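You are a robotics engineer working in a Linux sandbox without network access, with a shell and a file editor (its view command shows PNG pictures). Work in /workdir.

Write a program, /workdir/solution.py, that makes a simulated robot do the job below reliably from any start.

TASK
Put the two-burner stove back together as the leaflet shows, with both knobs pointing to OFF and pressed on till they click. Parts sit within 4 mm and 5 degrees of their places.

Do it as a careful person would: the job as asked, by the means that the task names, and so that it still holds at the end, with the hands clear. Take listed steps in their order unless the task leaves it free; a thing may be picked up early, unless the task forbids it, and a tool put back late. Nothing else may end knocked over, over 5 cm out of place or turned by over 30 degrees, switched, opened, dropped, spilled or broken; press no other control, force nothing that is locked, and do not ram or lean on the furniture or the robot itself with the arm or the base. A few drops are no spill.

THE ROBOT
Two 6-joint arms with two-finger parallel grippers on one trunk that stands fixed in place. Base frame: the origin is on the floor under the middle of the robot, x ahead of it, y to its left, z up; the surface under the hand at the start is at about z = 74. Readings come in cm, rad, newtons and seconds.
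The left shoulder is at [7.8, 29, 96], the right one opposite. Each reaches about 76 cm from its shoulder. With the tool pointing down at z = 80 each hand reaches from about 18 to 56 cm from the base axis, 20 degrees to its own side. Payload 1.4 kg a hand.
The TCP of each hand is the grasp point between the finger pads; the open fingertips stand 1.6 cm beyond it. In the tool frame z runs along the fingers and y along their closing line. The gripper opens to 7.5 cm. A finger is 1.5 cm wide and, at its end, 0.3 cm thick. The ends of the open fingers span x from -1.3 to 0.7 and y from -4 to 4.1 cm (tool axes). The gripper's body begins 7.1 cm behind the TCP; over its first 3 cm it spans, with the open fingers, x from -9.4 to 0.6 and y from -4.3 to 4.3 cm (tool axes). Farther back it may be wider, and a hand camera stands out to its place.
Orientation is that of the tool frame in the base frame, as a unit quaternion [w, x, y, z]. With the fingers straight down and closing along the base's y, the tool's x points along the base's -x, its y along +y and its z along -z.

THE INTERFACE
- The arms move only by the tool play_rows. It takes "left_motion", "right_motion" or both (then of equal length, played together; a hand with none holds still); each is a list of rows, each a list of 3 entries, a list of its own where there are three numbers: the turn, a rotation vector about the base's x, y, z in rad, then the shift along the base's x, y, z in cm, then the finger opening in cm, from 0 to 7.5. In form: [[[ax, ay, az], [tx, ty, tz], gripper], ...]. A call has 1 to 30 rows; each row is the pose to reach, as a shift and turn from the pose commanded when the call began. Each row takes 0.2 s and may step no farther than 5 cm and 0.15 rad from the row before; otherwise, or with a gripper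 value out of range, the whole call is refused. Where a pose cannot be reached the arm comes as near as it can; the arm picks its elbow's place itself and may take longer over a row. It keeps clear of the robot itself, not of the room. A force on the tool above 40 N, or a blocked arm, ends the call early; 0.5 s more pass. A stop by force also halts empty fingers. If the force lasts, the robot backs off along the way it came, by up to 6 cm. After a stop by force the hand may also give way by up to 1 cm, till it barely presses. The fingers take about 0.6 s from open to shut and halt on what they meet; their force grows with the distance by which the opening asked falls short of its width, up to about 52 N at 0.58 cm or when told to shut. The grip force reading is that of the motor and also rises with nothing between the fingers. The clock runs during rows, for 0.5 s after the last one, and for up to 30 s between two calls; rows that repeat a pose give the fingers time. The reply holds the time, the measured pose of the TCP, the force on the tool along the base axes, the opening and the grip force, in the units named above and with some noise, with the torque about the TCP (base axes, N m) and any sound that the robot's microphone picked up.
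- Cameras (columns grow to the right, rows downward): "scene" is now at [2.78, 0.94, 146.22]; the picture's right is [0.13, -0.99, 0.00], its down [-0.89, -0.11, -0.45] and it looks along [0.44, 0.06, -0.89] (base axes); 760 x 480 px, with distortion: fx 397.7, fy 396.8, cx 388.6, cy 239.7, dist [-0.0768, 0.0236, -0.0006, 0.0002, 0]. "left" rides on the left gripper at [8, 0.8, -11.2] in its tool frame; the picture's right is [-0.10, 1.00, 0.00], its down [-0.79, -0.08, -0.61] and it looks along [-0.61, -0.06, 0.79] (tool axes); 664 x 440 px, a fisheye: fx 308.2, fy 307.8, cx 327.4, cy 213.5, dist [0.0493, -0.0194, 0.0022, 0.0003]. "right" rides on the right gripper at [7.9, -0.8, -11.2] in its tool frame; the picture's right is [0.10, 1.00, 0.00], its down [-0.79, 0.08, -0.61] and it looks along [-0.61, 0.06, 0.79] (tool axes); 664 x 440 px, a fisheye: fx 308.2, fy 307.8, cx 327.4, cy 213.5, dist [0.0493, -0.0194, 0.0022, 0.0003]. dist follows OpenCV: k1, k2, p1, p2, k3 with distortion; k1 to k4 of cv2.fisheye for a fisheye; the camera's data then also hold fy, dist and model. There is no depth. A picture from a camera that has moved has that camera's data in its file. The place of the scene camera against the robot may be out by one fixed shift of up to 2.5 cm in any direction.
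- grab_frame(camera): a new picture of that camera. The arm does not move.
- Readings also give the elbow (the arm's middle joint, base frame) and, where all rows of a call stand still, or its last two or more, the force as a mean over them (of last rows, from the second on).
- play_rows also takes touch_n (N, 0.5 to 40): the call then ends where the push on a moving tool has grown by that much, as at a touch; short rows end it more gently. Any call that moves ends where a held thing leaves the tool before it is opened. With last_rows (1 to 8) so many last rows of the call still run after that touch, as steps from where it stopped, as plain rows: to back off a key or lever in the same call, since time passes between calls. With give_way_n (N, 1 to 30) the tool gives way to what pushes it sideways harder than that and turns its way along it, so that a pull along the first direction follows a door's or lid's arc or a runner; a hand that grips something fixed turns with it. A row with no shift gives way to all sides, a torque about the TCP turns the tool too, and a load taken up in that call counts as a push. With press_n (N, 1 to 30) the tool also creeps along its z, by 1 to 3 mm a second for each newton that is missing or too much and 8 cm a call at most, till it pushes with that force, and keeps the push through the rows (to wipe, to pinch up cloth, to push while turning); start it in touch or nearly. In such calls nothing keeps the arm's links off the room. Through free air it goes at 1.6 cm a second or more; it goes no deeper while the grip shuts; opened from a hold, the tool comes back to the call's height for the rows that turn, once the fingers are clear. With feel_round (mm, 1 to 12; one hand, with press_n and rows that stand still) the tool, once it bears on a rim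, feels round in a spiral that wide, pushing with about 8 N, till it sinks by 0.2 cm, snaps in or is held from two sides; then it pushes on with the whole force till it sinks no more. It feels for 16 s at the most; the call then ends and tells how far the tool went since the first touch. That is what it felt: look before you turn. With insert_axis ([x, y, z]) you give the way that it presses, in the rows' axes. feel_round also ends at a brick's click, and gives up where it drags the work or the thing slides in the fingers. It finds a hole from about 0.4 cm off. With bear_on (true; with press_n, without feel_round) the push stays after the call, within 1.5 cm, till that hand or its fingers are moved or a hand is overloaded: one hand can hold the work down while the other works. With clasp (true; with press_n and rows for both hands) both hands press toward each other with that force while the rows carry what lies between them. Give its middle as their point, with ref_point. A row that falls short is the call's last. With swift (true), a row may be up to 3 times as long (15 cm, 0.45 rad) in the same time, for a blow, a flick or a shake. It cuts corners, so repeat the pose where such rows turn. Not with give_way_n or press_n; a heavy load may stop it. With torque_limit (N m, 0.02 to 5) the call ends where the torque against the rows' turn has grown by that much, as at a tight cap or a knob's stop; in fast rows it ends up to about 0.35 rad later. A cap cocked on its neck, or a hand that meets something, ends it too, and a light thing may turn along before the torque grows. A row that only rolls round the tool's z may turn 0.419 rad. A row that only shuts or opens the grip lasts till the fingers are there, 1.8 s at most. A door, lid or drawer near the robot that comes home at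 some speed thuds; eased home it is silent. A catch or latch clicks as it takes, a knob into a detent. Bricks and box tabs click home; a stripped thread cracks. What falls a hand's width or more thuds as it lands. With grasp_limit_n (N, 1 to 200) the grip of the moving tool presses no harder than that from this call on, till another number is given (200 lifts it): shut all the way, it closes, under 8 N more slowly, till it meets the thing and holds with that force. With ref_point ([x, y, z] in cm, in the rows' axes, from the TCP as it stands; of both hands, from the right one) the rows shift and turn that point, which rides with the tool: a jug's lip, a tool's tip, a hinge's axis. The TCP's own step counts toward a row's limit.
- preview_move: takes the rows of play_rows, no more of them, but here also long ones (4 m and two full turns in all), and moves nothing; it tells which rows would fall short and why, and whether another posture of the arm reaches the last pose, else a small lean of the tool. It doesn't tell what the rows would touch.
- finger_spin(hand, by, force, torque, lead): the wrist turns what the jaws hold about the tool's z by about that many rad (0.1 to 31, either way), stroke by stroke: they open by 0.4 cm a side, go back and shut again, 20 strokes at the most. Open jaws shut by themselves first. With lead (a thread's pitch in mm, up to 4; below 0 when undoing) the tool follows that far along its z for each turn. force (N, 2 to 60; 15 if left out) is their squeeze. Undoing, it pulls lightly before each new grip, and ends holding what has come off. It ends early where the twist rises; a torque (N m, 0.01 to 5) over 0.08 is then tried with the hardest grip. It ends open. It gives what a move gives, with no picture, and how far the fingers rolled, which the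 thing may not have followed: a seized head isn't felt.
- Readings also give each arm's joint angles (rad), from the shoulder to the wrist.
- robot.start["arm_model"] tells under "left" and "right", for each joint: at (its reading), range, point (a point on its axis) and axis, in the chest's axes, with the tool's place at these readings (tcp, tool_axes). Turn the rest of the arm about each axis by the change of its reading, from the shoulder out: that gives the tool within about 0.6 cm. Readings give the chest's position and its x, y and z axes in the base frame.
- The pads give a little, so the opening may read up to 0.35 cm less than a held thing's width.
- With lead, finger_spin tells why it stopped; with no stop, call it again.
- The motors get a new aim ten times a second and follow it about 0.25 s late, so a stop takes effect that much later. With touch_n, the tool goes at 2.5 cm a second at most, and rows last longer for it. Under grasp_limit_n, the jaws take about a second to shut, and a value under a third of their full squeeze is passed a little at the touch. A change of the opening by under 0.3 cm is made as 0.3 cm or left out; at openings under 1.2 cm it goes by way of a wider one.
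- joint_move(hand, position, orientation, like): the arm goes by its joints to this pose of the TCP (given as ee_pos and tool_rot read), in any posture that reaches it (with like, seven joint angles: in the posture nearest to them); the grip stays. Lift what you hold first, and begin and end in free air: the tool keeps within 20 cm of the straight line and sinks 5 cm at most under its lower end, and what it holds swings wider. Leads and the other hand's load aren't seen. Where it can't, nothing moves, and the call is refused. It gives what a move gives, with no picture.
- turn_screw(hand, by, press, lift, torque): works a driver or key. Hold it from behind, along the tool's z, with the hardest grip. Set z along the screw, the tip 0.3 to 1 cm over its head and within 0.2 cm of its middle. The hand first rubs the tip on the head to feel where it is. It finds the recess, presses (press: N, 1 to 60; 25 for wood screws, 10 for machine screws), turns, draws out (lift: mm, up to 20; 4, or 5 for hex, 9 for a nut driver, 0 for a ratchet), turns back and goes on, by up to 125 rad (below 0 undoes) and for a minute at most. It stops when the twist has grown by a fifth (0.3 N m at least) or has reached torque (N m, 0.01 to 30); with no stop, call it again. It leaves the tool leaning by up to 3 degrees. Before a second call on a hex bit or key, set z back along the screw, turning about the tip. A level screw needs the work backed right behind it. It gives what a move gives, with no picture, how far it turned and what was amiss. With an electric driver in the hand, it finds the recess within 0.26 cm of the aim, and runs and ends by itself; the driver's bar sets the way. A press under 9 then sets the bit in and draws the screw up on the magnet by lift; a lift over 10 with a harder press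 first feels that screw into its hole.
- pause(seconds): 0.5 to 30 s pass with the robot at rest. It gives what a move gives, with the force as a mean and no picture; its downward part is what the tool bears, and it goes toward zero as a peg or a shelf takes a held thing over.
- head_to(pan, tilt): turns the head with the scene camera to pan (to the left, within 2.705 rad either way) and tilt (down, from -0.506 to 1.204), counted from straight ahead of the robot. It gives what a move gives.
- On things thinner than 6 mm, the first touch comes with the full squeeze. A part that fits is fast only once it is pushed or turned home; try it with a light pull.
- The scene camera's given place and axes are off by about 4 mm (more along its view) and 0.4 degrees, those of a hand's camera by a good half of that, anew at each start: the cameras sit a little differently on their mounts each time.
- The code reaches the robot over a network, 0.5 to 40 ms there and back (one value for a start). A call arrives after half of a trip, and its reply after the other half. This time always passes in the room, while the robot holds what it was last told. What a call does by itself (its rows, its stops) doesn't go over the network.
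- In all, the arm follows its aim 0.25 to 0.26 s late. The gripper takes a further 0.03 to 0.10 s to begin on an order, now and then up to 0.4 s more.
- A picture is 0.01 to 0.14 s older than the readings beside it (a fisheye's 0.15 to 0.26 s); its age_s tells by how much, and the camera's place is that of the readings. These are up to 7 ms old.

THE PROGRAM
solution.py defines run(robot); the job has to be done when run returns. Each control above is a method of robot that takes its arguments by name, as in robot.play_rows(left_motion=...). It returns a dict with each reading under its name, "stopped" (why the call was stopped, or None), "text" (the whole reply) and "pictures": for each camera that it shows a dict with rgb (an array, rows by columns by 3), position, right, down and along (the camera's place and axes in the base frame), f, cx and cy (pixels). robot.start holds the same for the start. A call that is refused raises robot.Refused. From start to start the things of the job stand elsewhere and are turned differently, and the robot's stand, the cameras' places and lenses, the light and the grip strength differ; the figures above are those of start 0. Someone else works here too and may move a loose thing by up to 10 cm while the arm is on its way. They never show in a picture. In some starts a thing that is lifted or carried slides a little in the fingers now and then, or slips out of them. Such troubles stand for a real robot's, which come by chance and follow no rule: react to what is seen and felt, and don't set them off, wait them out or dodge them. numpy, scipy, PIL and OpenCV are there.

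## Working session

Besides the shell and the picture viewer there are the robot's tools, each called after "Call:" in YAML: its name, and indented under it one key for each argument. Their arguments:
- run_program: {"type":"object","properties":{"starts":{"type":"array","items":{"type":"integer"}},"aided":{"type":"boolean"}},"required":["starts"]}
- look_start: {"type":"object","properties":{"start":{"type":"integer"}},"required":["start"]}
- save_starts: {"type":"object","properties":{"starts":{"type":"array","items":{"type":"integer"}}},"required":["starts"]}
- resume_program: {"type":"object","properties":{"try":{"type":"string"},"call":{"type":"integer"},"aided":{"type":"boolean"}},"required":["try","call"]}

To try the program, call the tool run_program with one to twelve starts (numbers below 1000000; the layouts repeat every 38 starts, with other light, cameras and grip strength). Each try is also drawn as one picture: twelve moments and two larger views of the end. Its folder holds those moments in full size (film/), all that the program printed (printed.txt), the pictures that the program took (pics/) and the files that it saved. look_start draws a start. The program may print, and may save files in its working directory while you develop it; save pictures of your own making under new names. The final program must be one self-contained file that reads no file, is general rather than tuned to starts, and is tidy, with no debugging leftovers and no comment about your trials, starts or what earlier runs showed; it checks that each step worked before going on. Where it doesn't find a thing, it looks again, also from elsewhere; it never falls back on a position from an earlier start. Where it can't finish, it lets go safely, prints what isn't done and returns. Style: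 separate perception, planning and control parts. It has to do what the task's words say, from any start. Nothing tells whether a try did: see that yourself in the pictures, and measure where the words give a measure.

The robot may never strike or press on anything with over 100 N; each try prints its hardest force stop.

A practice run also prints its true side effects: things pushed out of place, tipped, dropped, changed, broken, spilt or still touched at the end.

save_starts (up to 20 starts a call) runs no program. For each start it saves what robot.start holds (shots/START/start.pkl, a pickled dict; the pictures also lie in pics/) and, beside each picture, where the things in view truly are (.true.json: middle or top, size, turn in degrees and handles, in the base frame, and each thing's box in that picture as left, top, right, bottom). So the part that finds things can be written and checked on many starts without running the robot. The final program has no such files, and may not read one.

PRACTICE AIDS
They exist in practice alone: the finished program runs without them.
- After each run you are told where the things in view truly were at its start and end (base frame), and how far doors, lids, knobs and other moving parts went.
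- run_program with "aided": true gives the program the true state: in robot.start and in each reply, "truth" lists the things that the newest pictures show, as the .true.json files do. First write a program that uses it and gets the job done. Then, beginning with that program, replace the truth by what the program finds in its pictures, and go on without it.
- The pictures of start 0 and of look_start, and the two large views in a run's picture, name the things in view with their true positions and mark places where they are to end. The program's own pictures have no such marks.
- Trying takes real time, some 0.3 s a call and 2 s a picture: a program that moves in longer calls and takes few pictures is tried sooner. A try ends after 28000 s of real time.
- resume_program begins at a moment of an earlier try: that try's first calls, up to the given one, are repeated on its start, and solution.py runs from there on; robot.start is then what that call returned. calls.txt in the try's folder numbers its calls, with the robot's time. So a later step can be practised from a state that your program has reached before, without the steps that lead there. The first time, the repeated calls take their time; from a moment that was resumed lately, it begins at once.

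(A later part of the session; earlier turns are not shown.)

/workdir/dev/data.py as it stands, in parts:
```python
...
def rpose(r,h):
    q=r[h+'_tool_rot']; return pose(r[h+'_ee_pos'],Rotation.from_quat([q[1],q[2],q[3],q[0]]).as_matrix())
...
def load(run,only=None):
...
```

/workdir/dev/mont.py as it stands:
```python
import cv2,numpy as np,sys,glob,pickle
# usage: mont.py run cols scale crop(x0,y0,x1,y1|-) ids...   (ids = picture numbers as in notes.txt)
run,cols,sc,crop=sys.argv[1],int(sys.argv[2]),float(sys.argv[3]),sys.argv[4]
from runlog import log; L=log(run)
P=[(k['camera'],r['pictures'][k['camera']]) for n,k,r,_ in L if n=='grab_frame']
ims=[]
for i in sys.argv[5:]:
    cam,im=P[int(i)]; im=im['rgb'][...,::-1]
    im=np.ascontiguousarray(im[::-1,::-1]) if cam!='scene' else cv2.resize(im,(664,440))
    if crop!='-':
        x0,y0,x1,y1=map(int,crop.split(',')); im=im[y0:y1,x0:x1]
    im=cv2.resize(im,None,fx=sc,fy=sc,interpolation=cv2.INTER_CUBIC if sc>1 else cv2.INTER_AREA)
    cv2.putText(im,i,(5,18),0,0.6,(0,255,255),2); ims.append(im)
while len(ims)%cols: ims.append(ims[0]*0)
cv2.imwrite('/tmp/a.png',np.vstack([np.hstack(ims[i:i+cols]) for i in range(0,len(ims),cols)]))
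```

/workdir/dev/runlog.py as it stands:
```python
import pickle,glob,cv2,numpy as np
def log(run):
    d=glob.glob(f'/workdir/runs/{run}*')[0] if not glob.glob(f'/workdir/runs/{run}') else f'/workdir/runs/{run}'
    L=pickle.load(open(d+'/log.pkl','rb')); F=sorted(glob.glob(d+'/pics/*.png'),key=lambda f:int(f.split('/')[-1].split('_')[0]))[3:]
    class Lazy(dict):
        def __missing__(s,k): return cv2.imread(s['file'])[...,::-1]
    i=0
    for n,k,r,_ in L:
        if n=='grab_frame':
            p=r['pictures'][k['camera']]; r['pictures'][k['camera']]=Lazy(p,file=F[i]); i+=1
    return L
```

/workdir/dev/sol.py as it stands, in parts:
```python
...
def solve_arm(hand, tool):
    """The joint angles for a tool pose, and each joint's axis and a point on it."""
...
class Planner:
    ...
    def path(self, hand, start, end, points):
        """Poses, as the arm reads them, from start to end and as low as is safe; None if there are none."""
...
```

```bash
cd /workdir/dev; for r in 022_start45 022_start23; do echo "## $r"; grep -v "candidate\|survey\|follow\|stove \[" ../runs/$r/notes.txt | tail -22 | cut -c1-190; done; echo "## 41"; grep "==\|SETBACK\|no route\|!!\| T " ../runs/022_start41/notes.txt | awk '/small burner cap/{f=1} f' | head -16 | cut -c1-150
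```

```text
## 022_start45
[63,15]       T drip pan [36.7, 63.9, 77.5] 4
[63,15]   in hand [-3.09  0.12 -0.08  0.01  0.22 -0.09]
[67,16]       T drip pan [43.3, 23.6, 88.5] 1
[74,17]       T drip pan [43.1, 23.8, 82.5] 0
[74,17]   servo [ 0.17  0.1   0.17  0.06 -0.12  0.06]
[79,18]   servo [ 0.09 -0.    0.17 -0.07  0.01 -0.06]
[82,19]       T drip pan [43.3, 23.7, 80.8] 0
[82,19]   down [ 0.11  0.03 -0.26  0.09 -0.04  0.03] [-0.2, 1.1, 1.5]
[88,20]   seat left drip pan [-0.03 -0.02  0.    0.11 -0.    0.02]
[88,20] == right drip pan right final cost 1.80 tilt 56.00 w 0.40 0.00 yaws -90.01 -29.12
[92,21]   seen [ 0.    0.    0.    0.1   0.09 -0.06]
[96,22]   seen [ 0.    0.    0.    0.04 -0.01 -0.07]
[98,22]   at it [ 0.54 -1.13  0.87  0.55  0.58  0.58]
[99,22]   grip width 0.00 0.40
[99,22] SETBACK the fingers have missed it 0.00
[103,22]    !! play_rows  ['right hand out of reach, approached as far as the arm can: row 9 (row 9: joint 4 at its end (1 is at the shoulder); short by 1.0 cm and 0.0 rad)']
[104,22]    !! play_rows  ['right hand out of reach, approached as far as the arm can: row 1 (row 1: joint 4 at its end (1 is at the shoulder); short by 1.7 cm and 0.0 rad)']
[105,22]    !! play_rows  ['right hand out of reach, approached as far as the arm can: row 1 (row 1: joint 4 at its end (1 is at the shoulder); short by 1.7 cm and 0.0 rad)']
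[106,22]    !! play_rows  ['right hand out of reach, approached as far as the arm can: row 1 (row 1: joint 4 at its end (1 is at the shoulder); short by 0.5 cm and 0.0 rad)']
[107,22]    !! play_rows  ['right hand out of reach, approached as far as the arm can: row 1 (row 1: joint 4 at its end (1 is at the shoulder); short by 1.7 cm and 0.0 rad)']
[108,22]    !! play_rows  ['right hand out of reach, approached as far as the arm can: row 1 (row 1: joint 4 at its end (1 is at the shoulder); short by 1.7 cm and 0.0 rad)']
[108,22] cpu 68.48
## 022_start23
[30,8] == left drip pan left final cost 2.41 tilt 56.00 w 0.40 0.00 yaws 90.01 45.22
[34,9]   seen [ 0.    0.    0.   -0.28 -0.14 -0.01]
[37,10]   seen [ 0.    0.    0.   -0.4  -0.08 -0.03]
[39,10]   at it [ 0.07 -0.16  0.26  0.16 -0.    0.03]
[40,10]   grip width 0.45 0.40
[43,11]       T drip pan [30.2, 48.1, 77.5] 5
[43,11]   in hand [-3.99 -2.17  1.66 -0.23  0.41 -0.25]
[47,12]       T drip pan [36.2, 11.1, 88.5] 1
[50,13]       T drip pan [38.1, 9.1, 82.4] 1
[50,13]   servo [ 0.53 -0.43 -0.65  0.15 -0.05  0.08]
[53,14]   servo [-0.03 -0.36 -0.28 -0.    0.01  0.09]
[56,15]       T drip pan [38.3, 9.2, 80.8] 0
[56,15]   down [ 0.39 -0.38 -0.34  0.07  0.16  0.03] [-0.7, 1.2, 1.4]
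[62,16]   seat left drip pan [-0.03 -0.07 -0.01  0.07  0.13  0.  ]
[62,16] == right drip pan right final cost 1.69 tilt 56.00 w 0.40 0.00 yaws -90.00 -29.78
[63,16]    !! play_rows  ['left hand out of reach, approached as far as the arm can: row 7 (row 7: joint 4 at its end (1 is at the shoulder); short by 2.6 cm and 0.0 rad)']
[64,16]    !! play_rows  ['left hand out of reach, approached as far as the arm can: row 1 (row 1: joint 4 at its end (1 is at the shoulder); short by 1.8 cm and 0.0 rad)']
[65,16]    !! play_rows  ['left hand out of reach, approached as far as the arm can: row 1 (row 1: joint 4 at its end (1 is at the shoulder); short by 1.6 cm and 0.0 rad)']
[66,16]    !! play_rows  ['left hand out of reach, approached as far as the arm can: row 1 (row 1: joint 4 at its end (1 is at the shoulder); short by 1.7 cm and 0.0 rad)']
[67,16]    !! play_rows  ['left hand out of reach, approached as far as the arm can: row 1 (row 1: joint 4 at its end (1 is at the shoulder); short by 1.8 cm and 0.0 rad)']
[68,16]    !! play_rows  ['left hand out of reach, approached as far as the arm can: row 1 (row 1: joint 4 at its end (1 is at the shoulder); short by 1.6 cm and 0.0 rad)']
[68,16] cpu 47.46
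## 41
[265,62] == small burner cap left rest cost 1.46 tilt 0.00 w 5.00 0.00 yaws -90.14 -42.90
[280,65]       T small burner cap [35.8, 22.1, 77.8] 0
[281,65]    !! play_rows stopped in row 8 (left hand): the held thing left the tool []
[281,65] SETBACK stopped in row 8 (left hand): the held thing left the tool; the commanded pose i 0.00
[288,66]       T small burner cap [33.7, 18.0, 74.9] 15
[288,66] == small burner cap right final cost 4.32 tilt 21.00 w 5.00 0.00 yaws 90.29 17.10
[296,68] SETBACK it isn't where it was 6.58
[340,81] == small burner cap left rest cost 5.62 tilt 27.00 w 5.00 0.00 yaws -89.24 -42.90
[343,82] SETBACK it isn't where it was 6.60
[362,88] == small burner cap right final cost 9.59 tilt 36.00 w 5.00 0.00 yaws -15.22 2.10
[365,89] SETBACK it isn't where it was 6.58
[408,102] == small burner cap left rest cost 7.49 tilt 27.00 w 5.00 0.00 yaws -88.89 -42.90
[411,103] SETBACK it isn't where it was 6.60
[455,116] == small burner cap left rest cost 9.63 tilt 27.00 w 5.00 0.00 yaws -89.04 -42.90
[471,118]    !! play_rows stopped in row 2 (left hand): the force on the tool changed by as much as was asked []
[472,118] SETBACK the fingers have missed it 0.00
```

```bash
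cd /workdir/dev && cat > /tmp/j.py <<'EOF'
import sys; sys.path.insert(0,'/workdir/dev')
from data import *
run,h,a,b=sys.argv[1],sys.argv[2],int(sys.argv[3]),int(sys.argv[4])
for i,(n,k,r,_) in enumerate(log(run)):
    if a<=i<b and h+'_ee_pos' in r:
        T=rpose(r,h); m=k.get(h+'_motion')
        print(i,n,len(m or []),np.array(r[h+'_ee_pos']),np.array(r[h+'_joint angles']),'ik',solve_arm(h,T)[0],np.array(r[h+'_contact_force']))
EOF
python /tmp/j.py 022_start23 left 58 65; python /tmp/j.py 022_start45 right 95 106; python - <<'EOF'
import pickle; st=pickle.load(open('/workdir/shots/45/start.pkl','rb')); print([j['range'] for j in st['arm_model']['right']['joints']] if 'joints' in st['arm_model']['right'] else st['arm_model']['right'])
EOF
```

```text
58 play_rows 3 [29.89  2.34 83.54] [1.19 1.07 0.   1.19 1.45 2.5  0.58] ik [-1.19  1.06  1.19  1.45  2.5  -0.58] [ 1.7 -3.4 -1.2]
59 play_rows 6 [27.73  4.72 86.56] [1.22 0.9  0.   1.39 1.45 2.48 0.62] ik [-1.22  0.9   1.39  1.45  2.49 -0.62] [ 0.4 -4.1 -1. ]
60 pause 0 [27.73  4.72 86.56] [1.22 0.9  0.   1.39 1.45 2.48 0.62] ik [-1.22  0.9   1.39  1.45  2.49 -0.62] [ 1.3 -4.3 -1.5]
62 play_rows 30 [26.01  6.84 91.62] [1.24 0.72 0.   1.49 1.53 2.47 0.65] ik [-1.24  0.72  1.5   1.53  2.47 -0.65] [-1.4  3.3  0.9]
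63 play_rows 30 [26.09  6.98 91.96] [1.24 0.71 0.   1.5  1.53 2.47 0.64] ik [-1.24  0.7   1.5   1.53  2.47 -0.64] [ 0.5 -4.  -0.7]
64 play_rows 30 [26.15  7.02 92.27] [1.23 0.7  0.   1.5  1.53 2.47 0.63] ik [-1.24  0.7   1.5   1.53  2.47 -0.63] [-0.7  2.9 -0.8]
96 play_rows 6 [ 37.59 -26.33  77.83] [0.46 1.   0.   1.54 1.13 2.42 0.63] ik [0.46 1.   1.54 1.13 0.72 0.63] [0.8 3.5 0.8]
97 play_rows 6 [ 38.13 -27.96  76.95] [0.42 0.98 0.   1.59 1.02 2.45 0.55] ik [0.42 0.98 1.6  1.01 0.69 0.55] [-3.4  5.2  9.3]
98 play_rows 1 [ 38.17 -27.96  76.85] [0.42 0.98 0.   1.6  1.   2.45 0.55] ik [0.42 0.98 1.6  1.   0.69 0.55] [-3.   5.4  8.7]
99 play_rows 1 [ 38.2  -27.96  76.9 ] [0.42 0.98 0.   1.59 1.01 2.45 0.55] ik [0.42 0.98 1.6  1.01 0.69 0.55] [-4.3  2.6 11. ]
100 play_rows 2 [ 38.06 -27.26  77.61] [0.44 0.99 0.   1.55 1.09 2.44 0.6 ] ik [0.44 0.99 1.55 1.09 0.7  0.6 ] [-0.2 -4.5  4.9]
101 play_rows 3 [ 37.46 -27.31  80.27] [0.45 0.93 0.   1.56 1.17 2.44 0.6 ] ik [0.45 0.93 1.57 1.17 0.7  0.6 ] [-1.3 -1.6 -0.2]
102 play_rows 26 [ 36.59 -27.57  93.74] [0.45 0.64 0.   1.49 1.53 2.44 0.6 ] ik [0.45 0.63 1.5  1.53 0.7  0.6 ] [-4.  -1.4  0.9]
103 play_rows 18 [ 36.6  -27.67  93.97] [0.45 0.63 0.   1.49 1.53 2.44 0.59] ik [0.45 0.62 1.5  1.53 0.7  0.59] [-0.6  0.7 -0.6]
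104 play_rows 21 [ 36.63 -27.7   94.19] [0.45 0.62 0.   1.49 1.53 2.44 0.59] ik [0.44 0.62 1.49 1.53 0.71 0.59] [ 3.9  3.5 -1.1]
105 play_rows 17 [ 36.55 -27.84  94.58] [0.44 0.6  0.   1.5  1.53 2.44 0.58] ik [0.44 0.6  1.5  1.53 0.7  0.58] [ 1.6  0.8 -0.9]
{'at': [-0.39113, 0.10716, 0.0, 1.56643, 1.47027, 1.579, -0.38816], 'range': [[-2.58309, 3.01942], [-1.53589, 2.05949], [0.0, 0.0], [0.03491, 3.05433], [-1.53589, 1.53589], [0.03491, 3.10669], [-2.05949, 2.05949]], 'point': [[6.0, -30.0, -4.09], [7.85, -30.76, 0.0], [7.85, -30.76, 0.0], [10.46, -31.84, 26.25], [33.56, -41.36, 29.7], [37.2, -42.87, 22.29], [33.53, -41.38, 18.77]], 'axis': [[0.0, 0.0, 1.0], [0.3813, 0.9245, 0.0], [0.0, 0.0, 0.0], [0.3813, 0.9245, 0.0], [0.3813, 0.9245, 0.0], [-0.9245, 0.3813, 0.0022], [-0.0052, -0.0067, -1.0]], 'slides': [False, False, False, False, False, False, False], 'tcp': [29.06, -41.46, 5.7], 'tool_axes': [[-1.0, 0.003, 0.0051], [0.003, 1.0, -0.0067], [-0.0052, -0.0067, -1.0]]}
```

```bash
cd /workdir/dev && python mont.py 022_start45 2 1.2 - 21 22; cp /tmp/a.png /tmp/b.png; python mont.py 022_start41 2 1.2 - 66 67 82 118;  for d in ../runs/020_* ../runs/022_*; do awk -v r=$(basename $d) '/==/{leg=$0} /  at it/&&leg~/drip pan/{sub(/.*yaws/,"",leg); print r,leg,$0}' $d/notes.txt; done | python -c "
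import sys,re,numpy as np
for l in sys.stdin:
    v=[float(x) for x in re.findall(r'-?\d+\.?\d*',l.split('at it')[1])]
    if np.linalg.norm(v[3:])>.33: print(l.strip())"
```

```text
020_start13  44.89 29.54 [66,16]   at it [-0.13 -0.35 -0.03  0.14 -0.06  0.33]
022_start38  -89.49 -17.92 [73,17]   at it [ 0.73 -1.31  0.6   0.54  0.51  0.16]
022_start45  -90.01 -29.12 [98,22]   at it [ 0.54 -1.13  0.87  0.55  0.58  0.58]
```

View /tmp/b.png

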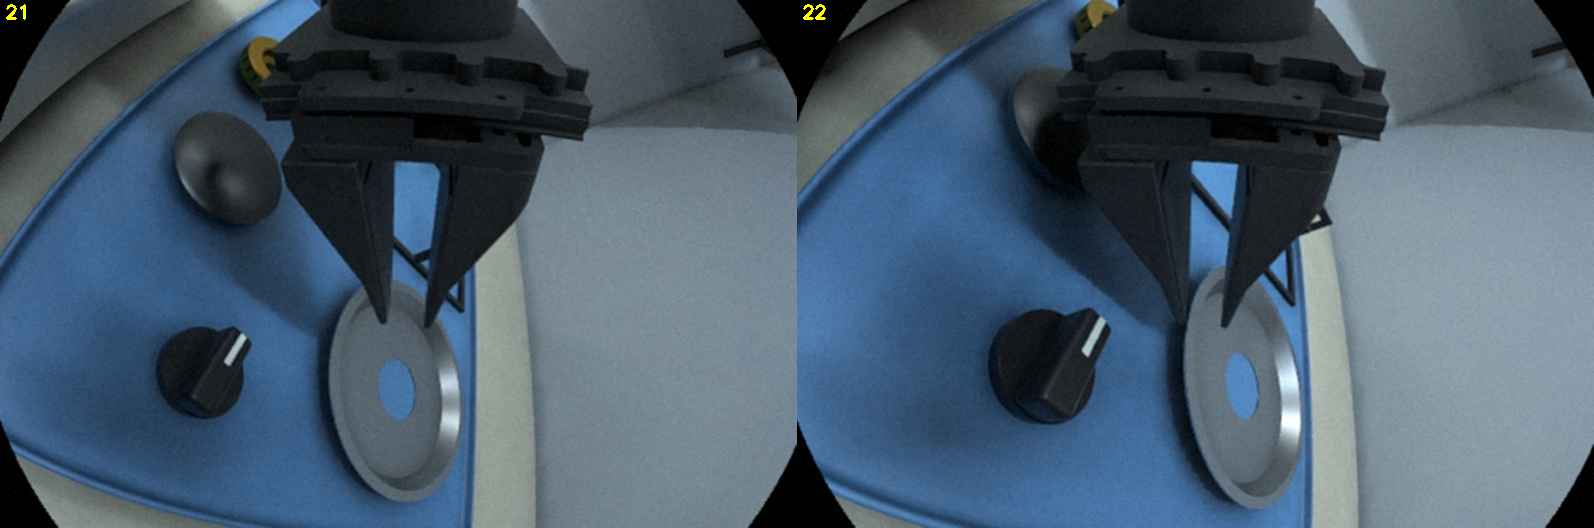

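View /tmp/a.png

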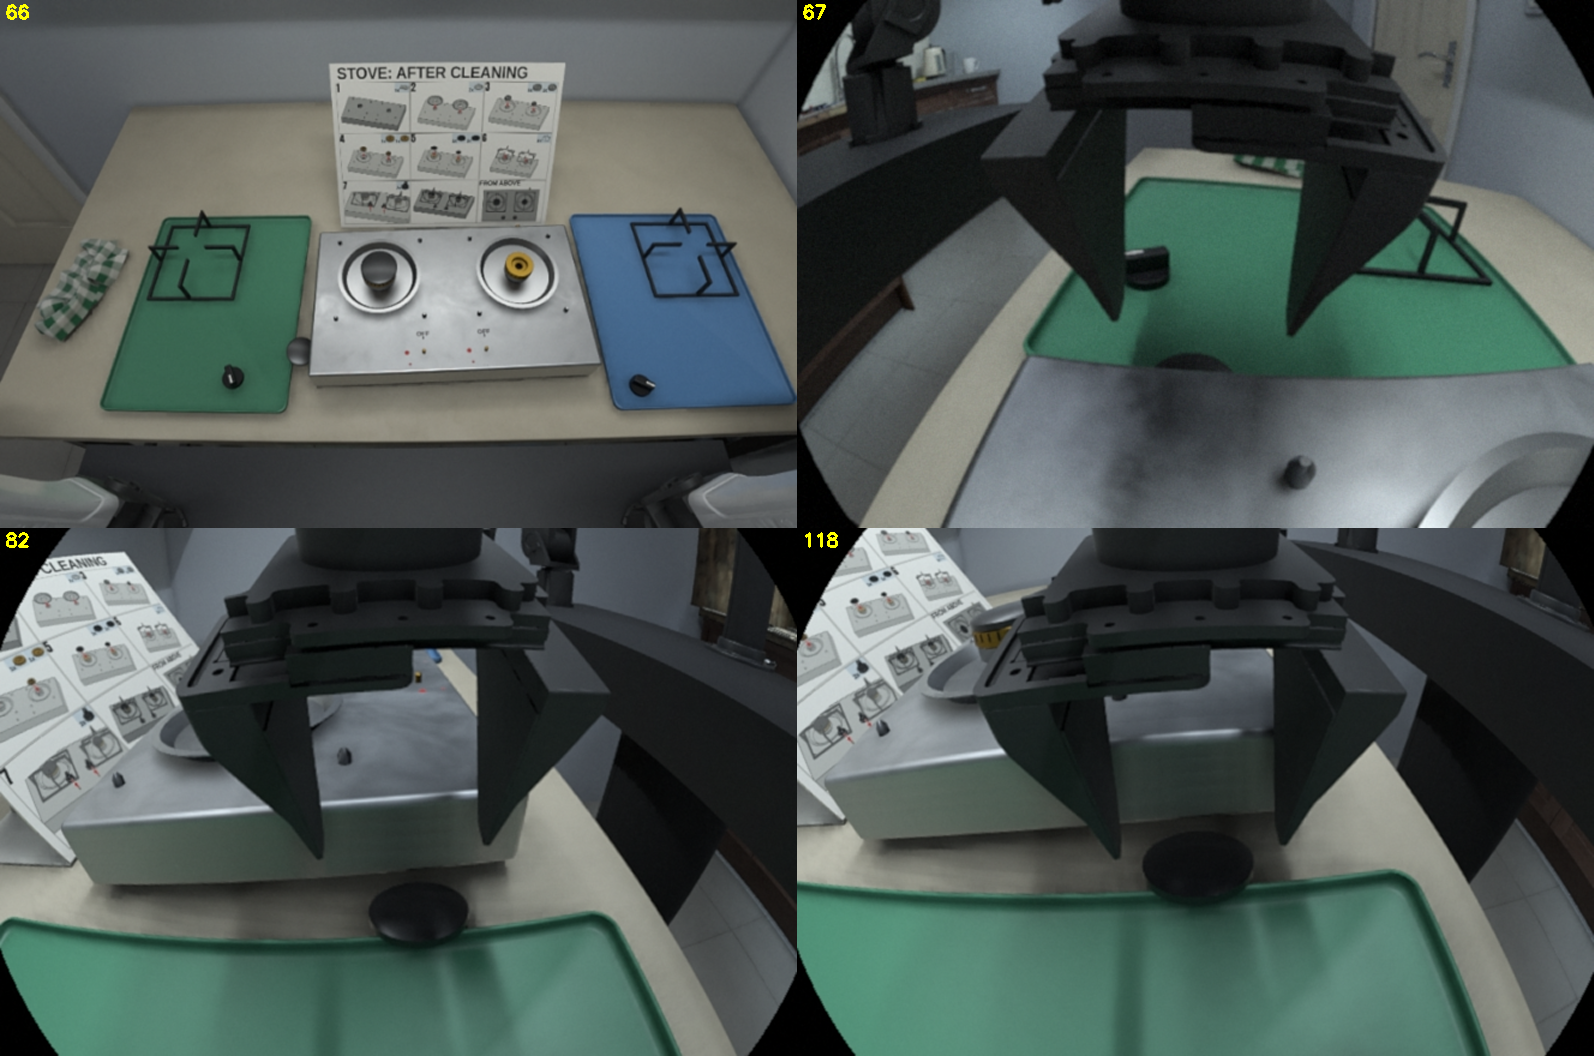

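```bash
cd /workdir/dev; wc -l src/*; cat src/0_head.py src/1_shapes.py
```

```text
   77 src/0_head.py
  301 src/1_shapes.py
  471 src/2_perception.py
  125 src/3_arm.py
  285 src/4_plan.py
  133 src/5_control.py
  373 src/6_task.py
 1765 total
"""Reassemble the two-burner stove in the order of its leaflet.

Lengths are in cm and angles in rad. A pose is a 4 x 4 matrix. A part's frame lies in the
middle of its foot; the stove's lies in the middle of its top plate, with x toward OFF.
"""
from contextlib import suppress
from dataclasses import dataclass, field
from functools import cache, partial
from itertools import compress, product

import cv2
import numpy as np
from numpy.linalg import inv, norm
from scipy.optimize import linear_sum_assignment
from scipy.spatial.transform import Rotation

DEG = np.pi / 180
AHEAD, ACROSS, UP = np.eye(3)
SIDE = {"left": 1, "right": -1}


def turn(vector):
    return Rotation.from_rotvec(vector).as_matrix()


def turn_of(matrix):
    return Rotation.from_matrix(matrix[:3, :3]).as_rotvec()


def pose(position=(0, 0, 0), rotation=np.eye(3)):
    result = np.eye(4)
    result[:3, :3], result[:3, 3] = rotation, position
    return result


def upright(position, yaw=0.0):
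    return pose(position, turn(UP * yaw))


def carried(frame, points):
    return np.asarray(points, float) @ frame[:3, :3].T + frame[:3, 3]


def yaw_of(frame):
    return np.arctan2(frame[1, 0] - frame[0, 1], frame[0, 0] + frame[1, 1])


def lean_of(frame):
    return np.arccos(np.clip(frame[2, 2], -1, 1))


def levelled(frame):
    return upright(frame[:3, 3], yaw_of(frame))


def wrapped(angle, period=2 * np.pi):
    return (angle + period / 2) % period - period / 2


def gap(start, end):
    """Turn and shift that lead from one pose to another, in the base's axes."""
    return np.r_[turn_of(end[:3, :3] @ start[:3, :3].T), end[:3, 3] - start[:3, 3]]


def apart(one, other):
    """The level distance between two poses."""
    return norm((one - other)[:2, 3])


def nudged(frame, step):
    return pose(frame[:3, 3] + step[3:], turn(step[:3]) @ frame[:3, :3])


def raised(frame, height):
    return pose(UP * height) @ frame


# ======================================================================================
# The things: their edges as a camera sees them, and their bulk
# ======================================================================================
# An outline has one row for each edge point: place, tangent, outward direction,
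# polarity (1 if the outside is brighter, -1 if darker, 0 if either) and weight.
# A colour is red, green and blue as multiples of a drip pan's.

ALLOY, BRASS, ENAMEL, BLACK = (1.27, 1.27, 1.27), (1.4, 1.08, 0.43), (0.72, 0.72, 0.72), (0.43, 0.43, 0.43)


def circle(height, radius, eye=None, half=0, centre=(0, 0), polarity=0, weight=1.0, step=0.3):
    """A level circle; half = 1 keeps the part that faces the eye, -1 the part behind."""
    angle = np.linspace(0, 2 * np.pi, max(10, int(2 * np.pi * radius / step)), endpoint=False)
    out = np.c_[np.cos(angle), np.sin(angle), 0 * angle]
    points = np.r_[centre, height] + radius * out
    rows = np.c_[points, np.cross(UP, out), out, np.tile((polarity, weight), (len(out), 1))]
    return rows[((eye - points) * out).sum(1) * half > 0] if half else rows


def segment(start, end, out, polarity=0, weight=1.0, step=0.6):
    start, along = np.asarray(start, float), np.subtract(end, start)
    count = max(2, int(norm(along) / step))
    points = start + np.outer((np.arange(count) + 0.5) / count, along)
    return np.c_[points, np.tile(np.r_[along / norm(along), out, polarity, weight], (count, 1))]


def post_outline(centre, radius, height, eye):
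    """The foot and both flanks of a small dark post."""
    toward = eye[:2] - centre
    rows = [circle(0, radius, eye, 1, centre, polarity=1)]
    for sign in (1, -1):
        angle = np.arctan2(toward[1], toward[0]) + sign * np.arccos(min(radius / norm(toward), 1))
        out = np.array([np.cos(angle), np.sin(angle), 0])
        foot = np.r_[centre, 0.05] + radius * out
        rows.append(segment(foot, foot + UP * height, out, 1, step=height / 3.1))
    return np.vstack(rows)


@dataclass
class Box:
    low: np.ndarray
    high: np.ndarray

    def __post_init__(self):
        self.low, self.high = np.sort([self.low, self.high], axis=0).astype(float)

    def hides(self, points, eye, margin):
        ray = eye - points + 1e-9
        a, b = (self.low - margin - points) / ray, (self.high + margin - points) / ray
        enter, leave = np.minimum(a, b).max(1), np.maximum(a, b).min(1)
        return (enter < leave) & (leave > 0) & (enter < 1)

    def distance(self, points):
        return np.maximum(self.low - points, points - self.high).max(-1)

    def outline(self, eye, polarity, step=0.6):
        rows, corners = [], np.array([self.low, self.high])
        for a, i, j in product(range(3), (0, 1), (0, 1)):
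            b, c = (a + 1) % 3, (a + 2) % 3
            start, out = self.low.copy(), np.zeros(3)
            start[b], start[c], out[b], out[c] = corners[i, b], corners[j, c], 2 * i - 1, 2 * j - 1
            facing = (eye - start) * out > 0
            if facing[b] != facing[c]:
                end = np.where(np.arange(3) == a, self.high, start)
                rows.append(segment(start, end, out, polarity, step=step))
        return np.vstack(rows)


@dataclass
class Disc:
    radius: float
    bottom: float
    top: float
    centre: tuple = (0, 0)
    hollow: float = -np.inf     # radius of a round opening

    def hides(self, points, eye, margin):
        ray, start = eye - points + 1e-9, points[:, :2] - self.centre
        a, b = ((z - points[:, 2]) / ray[:, 2] for z in (self.bottom, self.top))
        enter, leave = np.maximum(np.minimum(a, b), 0), np.minimum(np.maximum(a, b), 1)
        nearest = np.clip(-(start * ray[:, :2]).sum(1) / (ray[:, :2] ** 2).sum(1), enter, leave)
        least, *ends = (norm(start + share[:, None] * ray[:, :2], axis=1) for share in (nearest, enter, leave))
        return (enter < leave) & (least < self.radius + margin) & (np.maximum(*ends) > self.hollow - margin)

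    def distance(self, points):
        radius = norm(points[..., :2] - self.centre, axis=-1)
        beside = np.maximum(radius - self.radius, self.hollow - radius)
        return np.maximum(beside, np.maximum(self.bottom - points[..., 2], points[..., 2] - self.top))


def seen_through(rows, eye, height, radius):
    """Those rows that the eye sees through a level round opening."""
    share = (height - rows[:, 2]) / (eye[2] - rows[:, 2])
    return rows[norm(rows[:, :2] + share[:, None] * (eye[:2] - rows[:, :2]), axis=1) < radius - 0.12]


class Stove:
    HALF = np.array([13.45, 23.4])
    HEIGHT = 6.2
    PIN_OFFSET = 7.38
    BORE = {"left": 1.39, "right": 1.10}
    BURNER = {side: np.array([3.23, 12.0 * sign]) for side, sign in SIDE.items()}
    STEM = {side: np.array([-10.26, 5.0 * sign]) for side, sign in SIDE.items()}
    radius = 24

    def __init__(self):
        self.pins = [burner + self.PIN_OFFSET * np.array(corner)
                     for burner in self.BURNER.values() for corner in product((1, -1), repeat=2)]
        self.solids = ([Box(np.r_[-self.HALF, -self.HEIGHT], np.r_[self.HALF, -0.25])]
                       + [Disc(1.9, 0, 1.2, centre) for centre in self.BURNER.values()]
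                       + [Disc(0.4, 0, 0.9, centre) for centre in self.pins]
                       + [Disc(0.3, 0, 1.4, centre) for centre in self.STEM.values()])

    def outline(self, eye):
        x, y = self.HALF
        rows = [post_outline(pin, 0.385, 0.55, eye) for pin in self.pins]
        for side, sign in SIDE.items():
            burner, stem = self.BURNER[side], self.STEM[side]
            rows += [segment((sign * x, -y, -0.2), (sign * x, y, -0.2), sign * AHEAD, weight=0.3),
                     segment((-x, sign * y, -0.2), (x, sign * y, -0.2), sign * ACROSS, weight=0.3),
                     circle(1.1, self.BORE[side], centre=burner, polarity=1),
                     circle(1.1, 1.87, eye, -1, burner),
                     circle(0, 1.91, eye, 1, burner, polarity=1),
                     post_outline(stem, 0.3, 1.1, eye),
                     circle(0, 0.35, centre=stem + (0, 2.737), polarity=1),
                     circle(0, 0.17, centre=stem + (-1.847, 2.275), polarity=1, weight=0.5)]
        return np.vstack(rows)


class Tray:
    HALF, FLOOR, HEIGHT, WALL = np.array([19.5, 16.0]), 0.4, 1.2, 0.5
    radius = 20

    def __init__(self):
        (x, y), top = self.HALF, self.HEIGHT
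        self.whole = Box((-x, -y, 0), (x, y, top))
        self.solids = [wall for sign in (1, -1) for wall in (Box((sign * x, -y, 0), (sign * (x - self.WALL), y, top)),
                                                             Box((-x, sign * y, 0), (x, sign * (y - self.WALL), top)))]

    def outline(self, eye):
        return self.whole.outline(eye, 0)


class Leaflet:
    """A board that leans away from the stove; its frame lies in the middle of its foot."""
    HALF, TOP, STAND = 21.0, np.array([16.7, 0, 24.0]), 2.6
    radius = np.inf

    def __init__(self):
        self.solids = [self]

    def distance(self, points):
        normal = np.cross(self.TOP, ACROSS) / norm(self.TOP)
        return np.maximum(np.abs(points[..., 1]) - self.HALF, points @ normal)

    def outline(self, eye):
        ends = [self.HALF * ACROSS, -self.HALF * ACROSS]
        return np.vstack([segment(*ends, -AHEAD)] + [segment(end, end + 0.7 * self.TOP, end / self.HALF) for end in ends])


class Trunk:
    """The beam that carries the robot's arms, and their feet, in the base frame."""
    radius = np.inf
    solids = [Box((-20, -42.5, 70), (16.8, 42.5, 89.4))] + [Disc(6, 89, 101, (6, 30 * sign)) for sign in SIDE.values()]


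class Wall:
    """The wall at the table's right end, as seen from the stove's middle."""
    radius = np.inf
    solids = [Box((-100, -120, -100), (100, -79, 100))]


class Pan:
    period = 0
    radius, height = 7.2, 1.2
    solids = [Disc(radius, 0.1, height, hollow=5.74), Disc(5.74, 0, 0.1, hollow=2.05)]

    def outline(self, eye):
        floor = np.vstack([circle(0.1, 5.74, step=0.5), circle(0.1, 2.05)])
        return np.vstack([circle(1.2, self.radius, step=0.5), circle(1.19, 6.55, step=0.5),
                          seen_through(floor, eye, 1.2, 6.55)])


@dataclass(eq=False)
class Socket:
    """A burner cup or flame ring: a band with a spigot below it and a recess on top."""
    colour: tuple
    radius: float
    height: float
    band_bottom: float
    recess_radius: float
    recess_floor: float
    period = 0

    def __post_init__(self):
        self.solids = [Disc(self.radius, self.band_bottom, self.height)]

    def outline(self, eye):
        rim = self.height - 0.05
        afar = int(eye[2] > 45)     # from afar, the shaded back of the recess is what tells the size
        floor = np.vstack([circle(self.recess_floor, self.recess_radius - 0.15, eye, -1, polarity=-afar, weight=0.4 + 0.6 * afar),
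                           circle(self.recess_floor, 0.71, polarity=afar, step=0.12)])
        return np.vstack([circle(rim, self.radius, eye, -1, step=0.15),
                          circle(rim, self.radius, eye, 1, weight=0.5),
                          circle(self.band_bottom, self.radius, eye, 1, weight=0.2),
                          circle(rim - 0.03, self.recess_radius, eye, 1, weight=0.5),
                          circle(rim - 0.03, self.recess_radius, eye, -1, polarity=afar, weight=0.5 + afar),
                          seen_through(floor, eye, rim, self.recess_radius)])


@dataclass(eq=False)
class Cap:
    radius: float
    colour, period = ENAMEL, 0
    height, band_bottom = 1.2, 0.45

    def __post_init__(self):
        self.solids = [Disc(self.radius, self.band_bottom, 1.05)]

    def outline(self, eye):
        return np.vstack([circle(1.0, self.radius, eye, -1, step=0.2),
                          circle(self.band_bottom, self.radius, eye, 1, weight=0.6, step=0.2),
                          circle(0.85, self.radius - 0.05, eye, 1, weight=0.3, step=0.2)])


class Support:
    """A square frame with four uprights whose prongs point to its middle."""
    period = np.pi / 2
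    radius, height = 8.5, 5.15
    solids = [Box(*(np.array(box) @ turn(UP * quarter * np.pi / 2).T))
              for box, quarter in product([[(7.9, -8.5, 0), (8.5, 8.5, 0.51)],
                                           [(7.73, -0.227, 0.51), (8.48, 0.227, 5.15)],
                                           [(2.63, -0.227, 4.32), (8.48, 0.227, 5.15)]], range(4))]

    def outline(self, eye):
        rows = []
        for box in self.solids:
            edge = box.outline(eye, 1)
            hidden = [other.hides(edge[:, :3], eye, 0.08) for other in self.solids if other is not box]
            rows.append(edge[~np.any(hidden, axis=0)])
        return np.vstack(rows)


class Knob:
    """A disc with a fin along x, whose white pointer lies on the +x half."""
    colour, period = BLACK, 2 * np.pi
    radius, height = 1.8, 2.3
    fin = Box((-1.6, -0.53, 0.72), (1.6, 0.53, 2.3))
    solids = [Disc(radius, 0, 0.72), fin]

    def outline(self, eye):
        disc = np.vstack([circle(0.72, self.radius, eye, -1, polarity=1, step=0.2),
                          circle(0, self.radius, eye, 1, polarity=1, weight=0.5, step=0.2)])
        fin = self.fin.outline(eye, 0, 0.25)
        fin = fin[fin[:, 2] > 0.8]
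        against_disc = self.solids[0].hides(2 * fin[:, :3] - eye, eye, 0)
        fin[:, 10] = np.where(against_disc, 0.3, 1)
        pointer = [segment((0.21, y, 2.3), (1.4, y, 2.3), np.sign(y) * ACROSS, -1, step=0.15)
                   for y in (0.126, -0.126)]
        return np.vstack([disc[~self.fin.hides(disc[:, :3], eye, 0.08)], fin, *pointer,
                          segment((0.21, -0.06, 2.3), (0.21, 0.06, 2.3), -AHEAD, -1)])


@dataclass(eq=False)
class Fingers:
    """The two fingers in the tool's frame; the hand's camera faces their side at x = NEAR."""
    opening: float
    TIP, NEAR, FAR = 1.65, 0.63, -0.65
    FLARE = 0.72                                            # widening toward -x for each cm from the tip
    THICKNESS = ((TIP, 0.3), (-1.04, 0.77), (-3.8, 1.92))   # (z, thickness)
    solids = ()

    def outline(self, eye):
        rows = []
        for sign in (1, -1):
            inner, out = sign * (self.opening / 2 + 0.03), sign * ACROSS
            tip, bend, root = [(self.NEAR, inner + sign * thickness, z) for z, thickness in self.THICKNESS]
            near, far = (self.NEAR, inner, self.TIP), (self.FAR, inner, self.TIP)
            rows += [segment(root, bend, out, 1, 0.5, 0.25), segment(bend, tip, out, 1, 1, 0.22),
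                     segment(tip, near, UP, 1, 2), segment(near, far, -out, 1, 0.5, 0.3),
                     segment(far, far - 3.6 * np.array([self.FLARE, 0, 1]), -out, 1, 0.5, 0.37)]
        return np.vstack(rows)

    def hulls(self):
        """Convex pieces that cover what the hand's own camera sees of the gripper."""
        x, half = self.NEAR, self.opening / 2
        pieces = [[(x, y, z) for y, z in product((4.4, -4.4), (-7, -14))],
                  [(x, half + y, z) for y, z in product((2.4, -3.55), (-6, -8))]]
        blade = [(x, 0, self.TIP), (x, 0.3, self.TIP), (x, 0.77, -1), (x, 0, -6), (-6.5, 0, -6), (self.FAR, 0, self.TIP)]
        root = [(x, 0.77, -1), (x, 2.45, -5), (x, 2.45, -7), (x, 0, -7), (x, 0, -1)]
        pieces += [(np.array(piece) + half * ACROSS) * (1, sign, 1) for piece in (blade, root) for sign in (1, -1)]
        return [np.array(piece) for piece in pieces]


STOVE, TRAY, LEAFLET, TRUNK, WALL = Stove(), Tray(), Leaflet(), Trunk(), Wall()
PAN, SUPPORT, KNOB = Pan(), Support(), Knob()
CUP = {"left": Socket(ALLOY, 2.9, 2.1, 0.95, 2.38, 1.38), "right": Socket(ALLOY, 2.3, 2.1, 0.95, 1.74, 1.38)}
RING = {"left": Socket(BRASS, 3.0, 1.7, 0.6, 2.09, 0.97), "right": Socket(BRASS, 2.4, 1.7, 0.6, 1.46, 0.97)}
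CAP = {"left": Cap(3.1), "right": Cap(2.5)}
```

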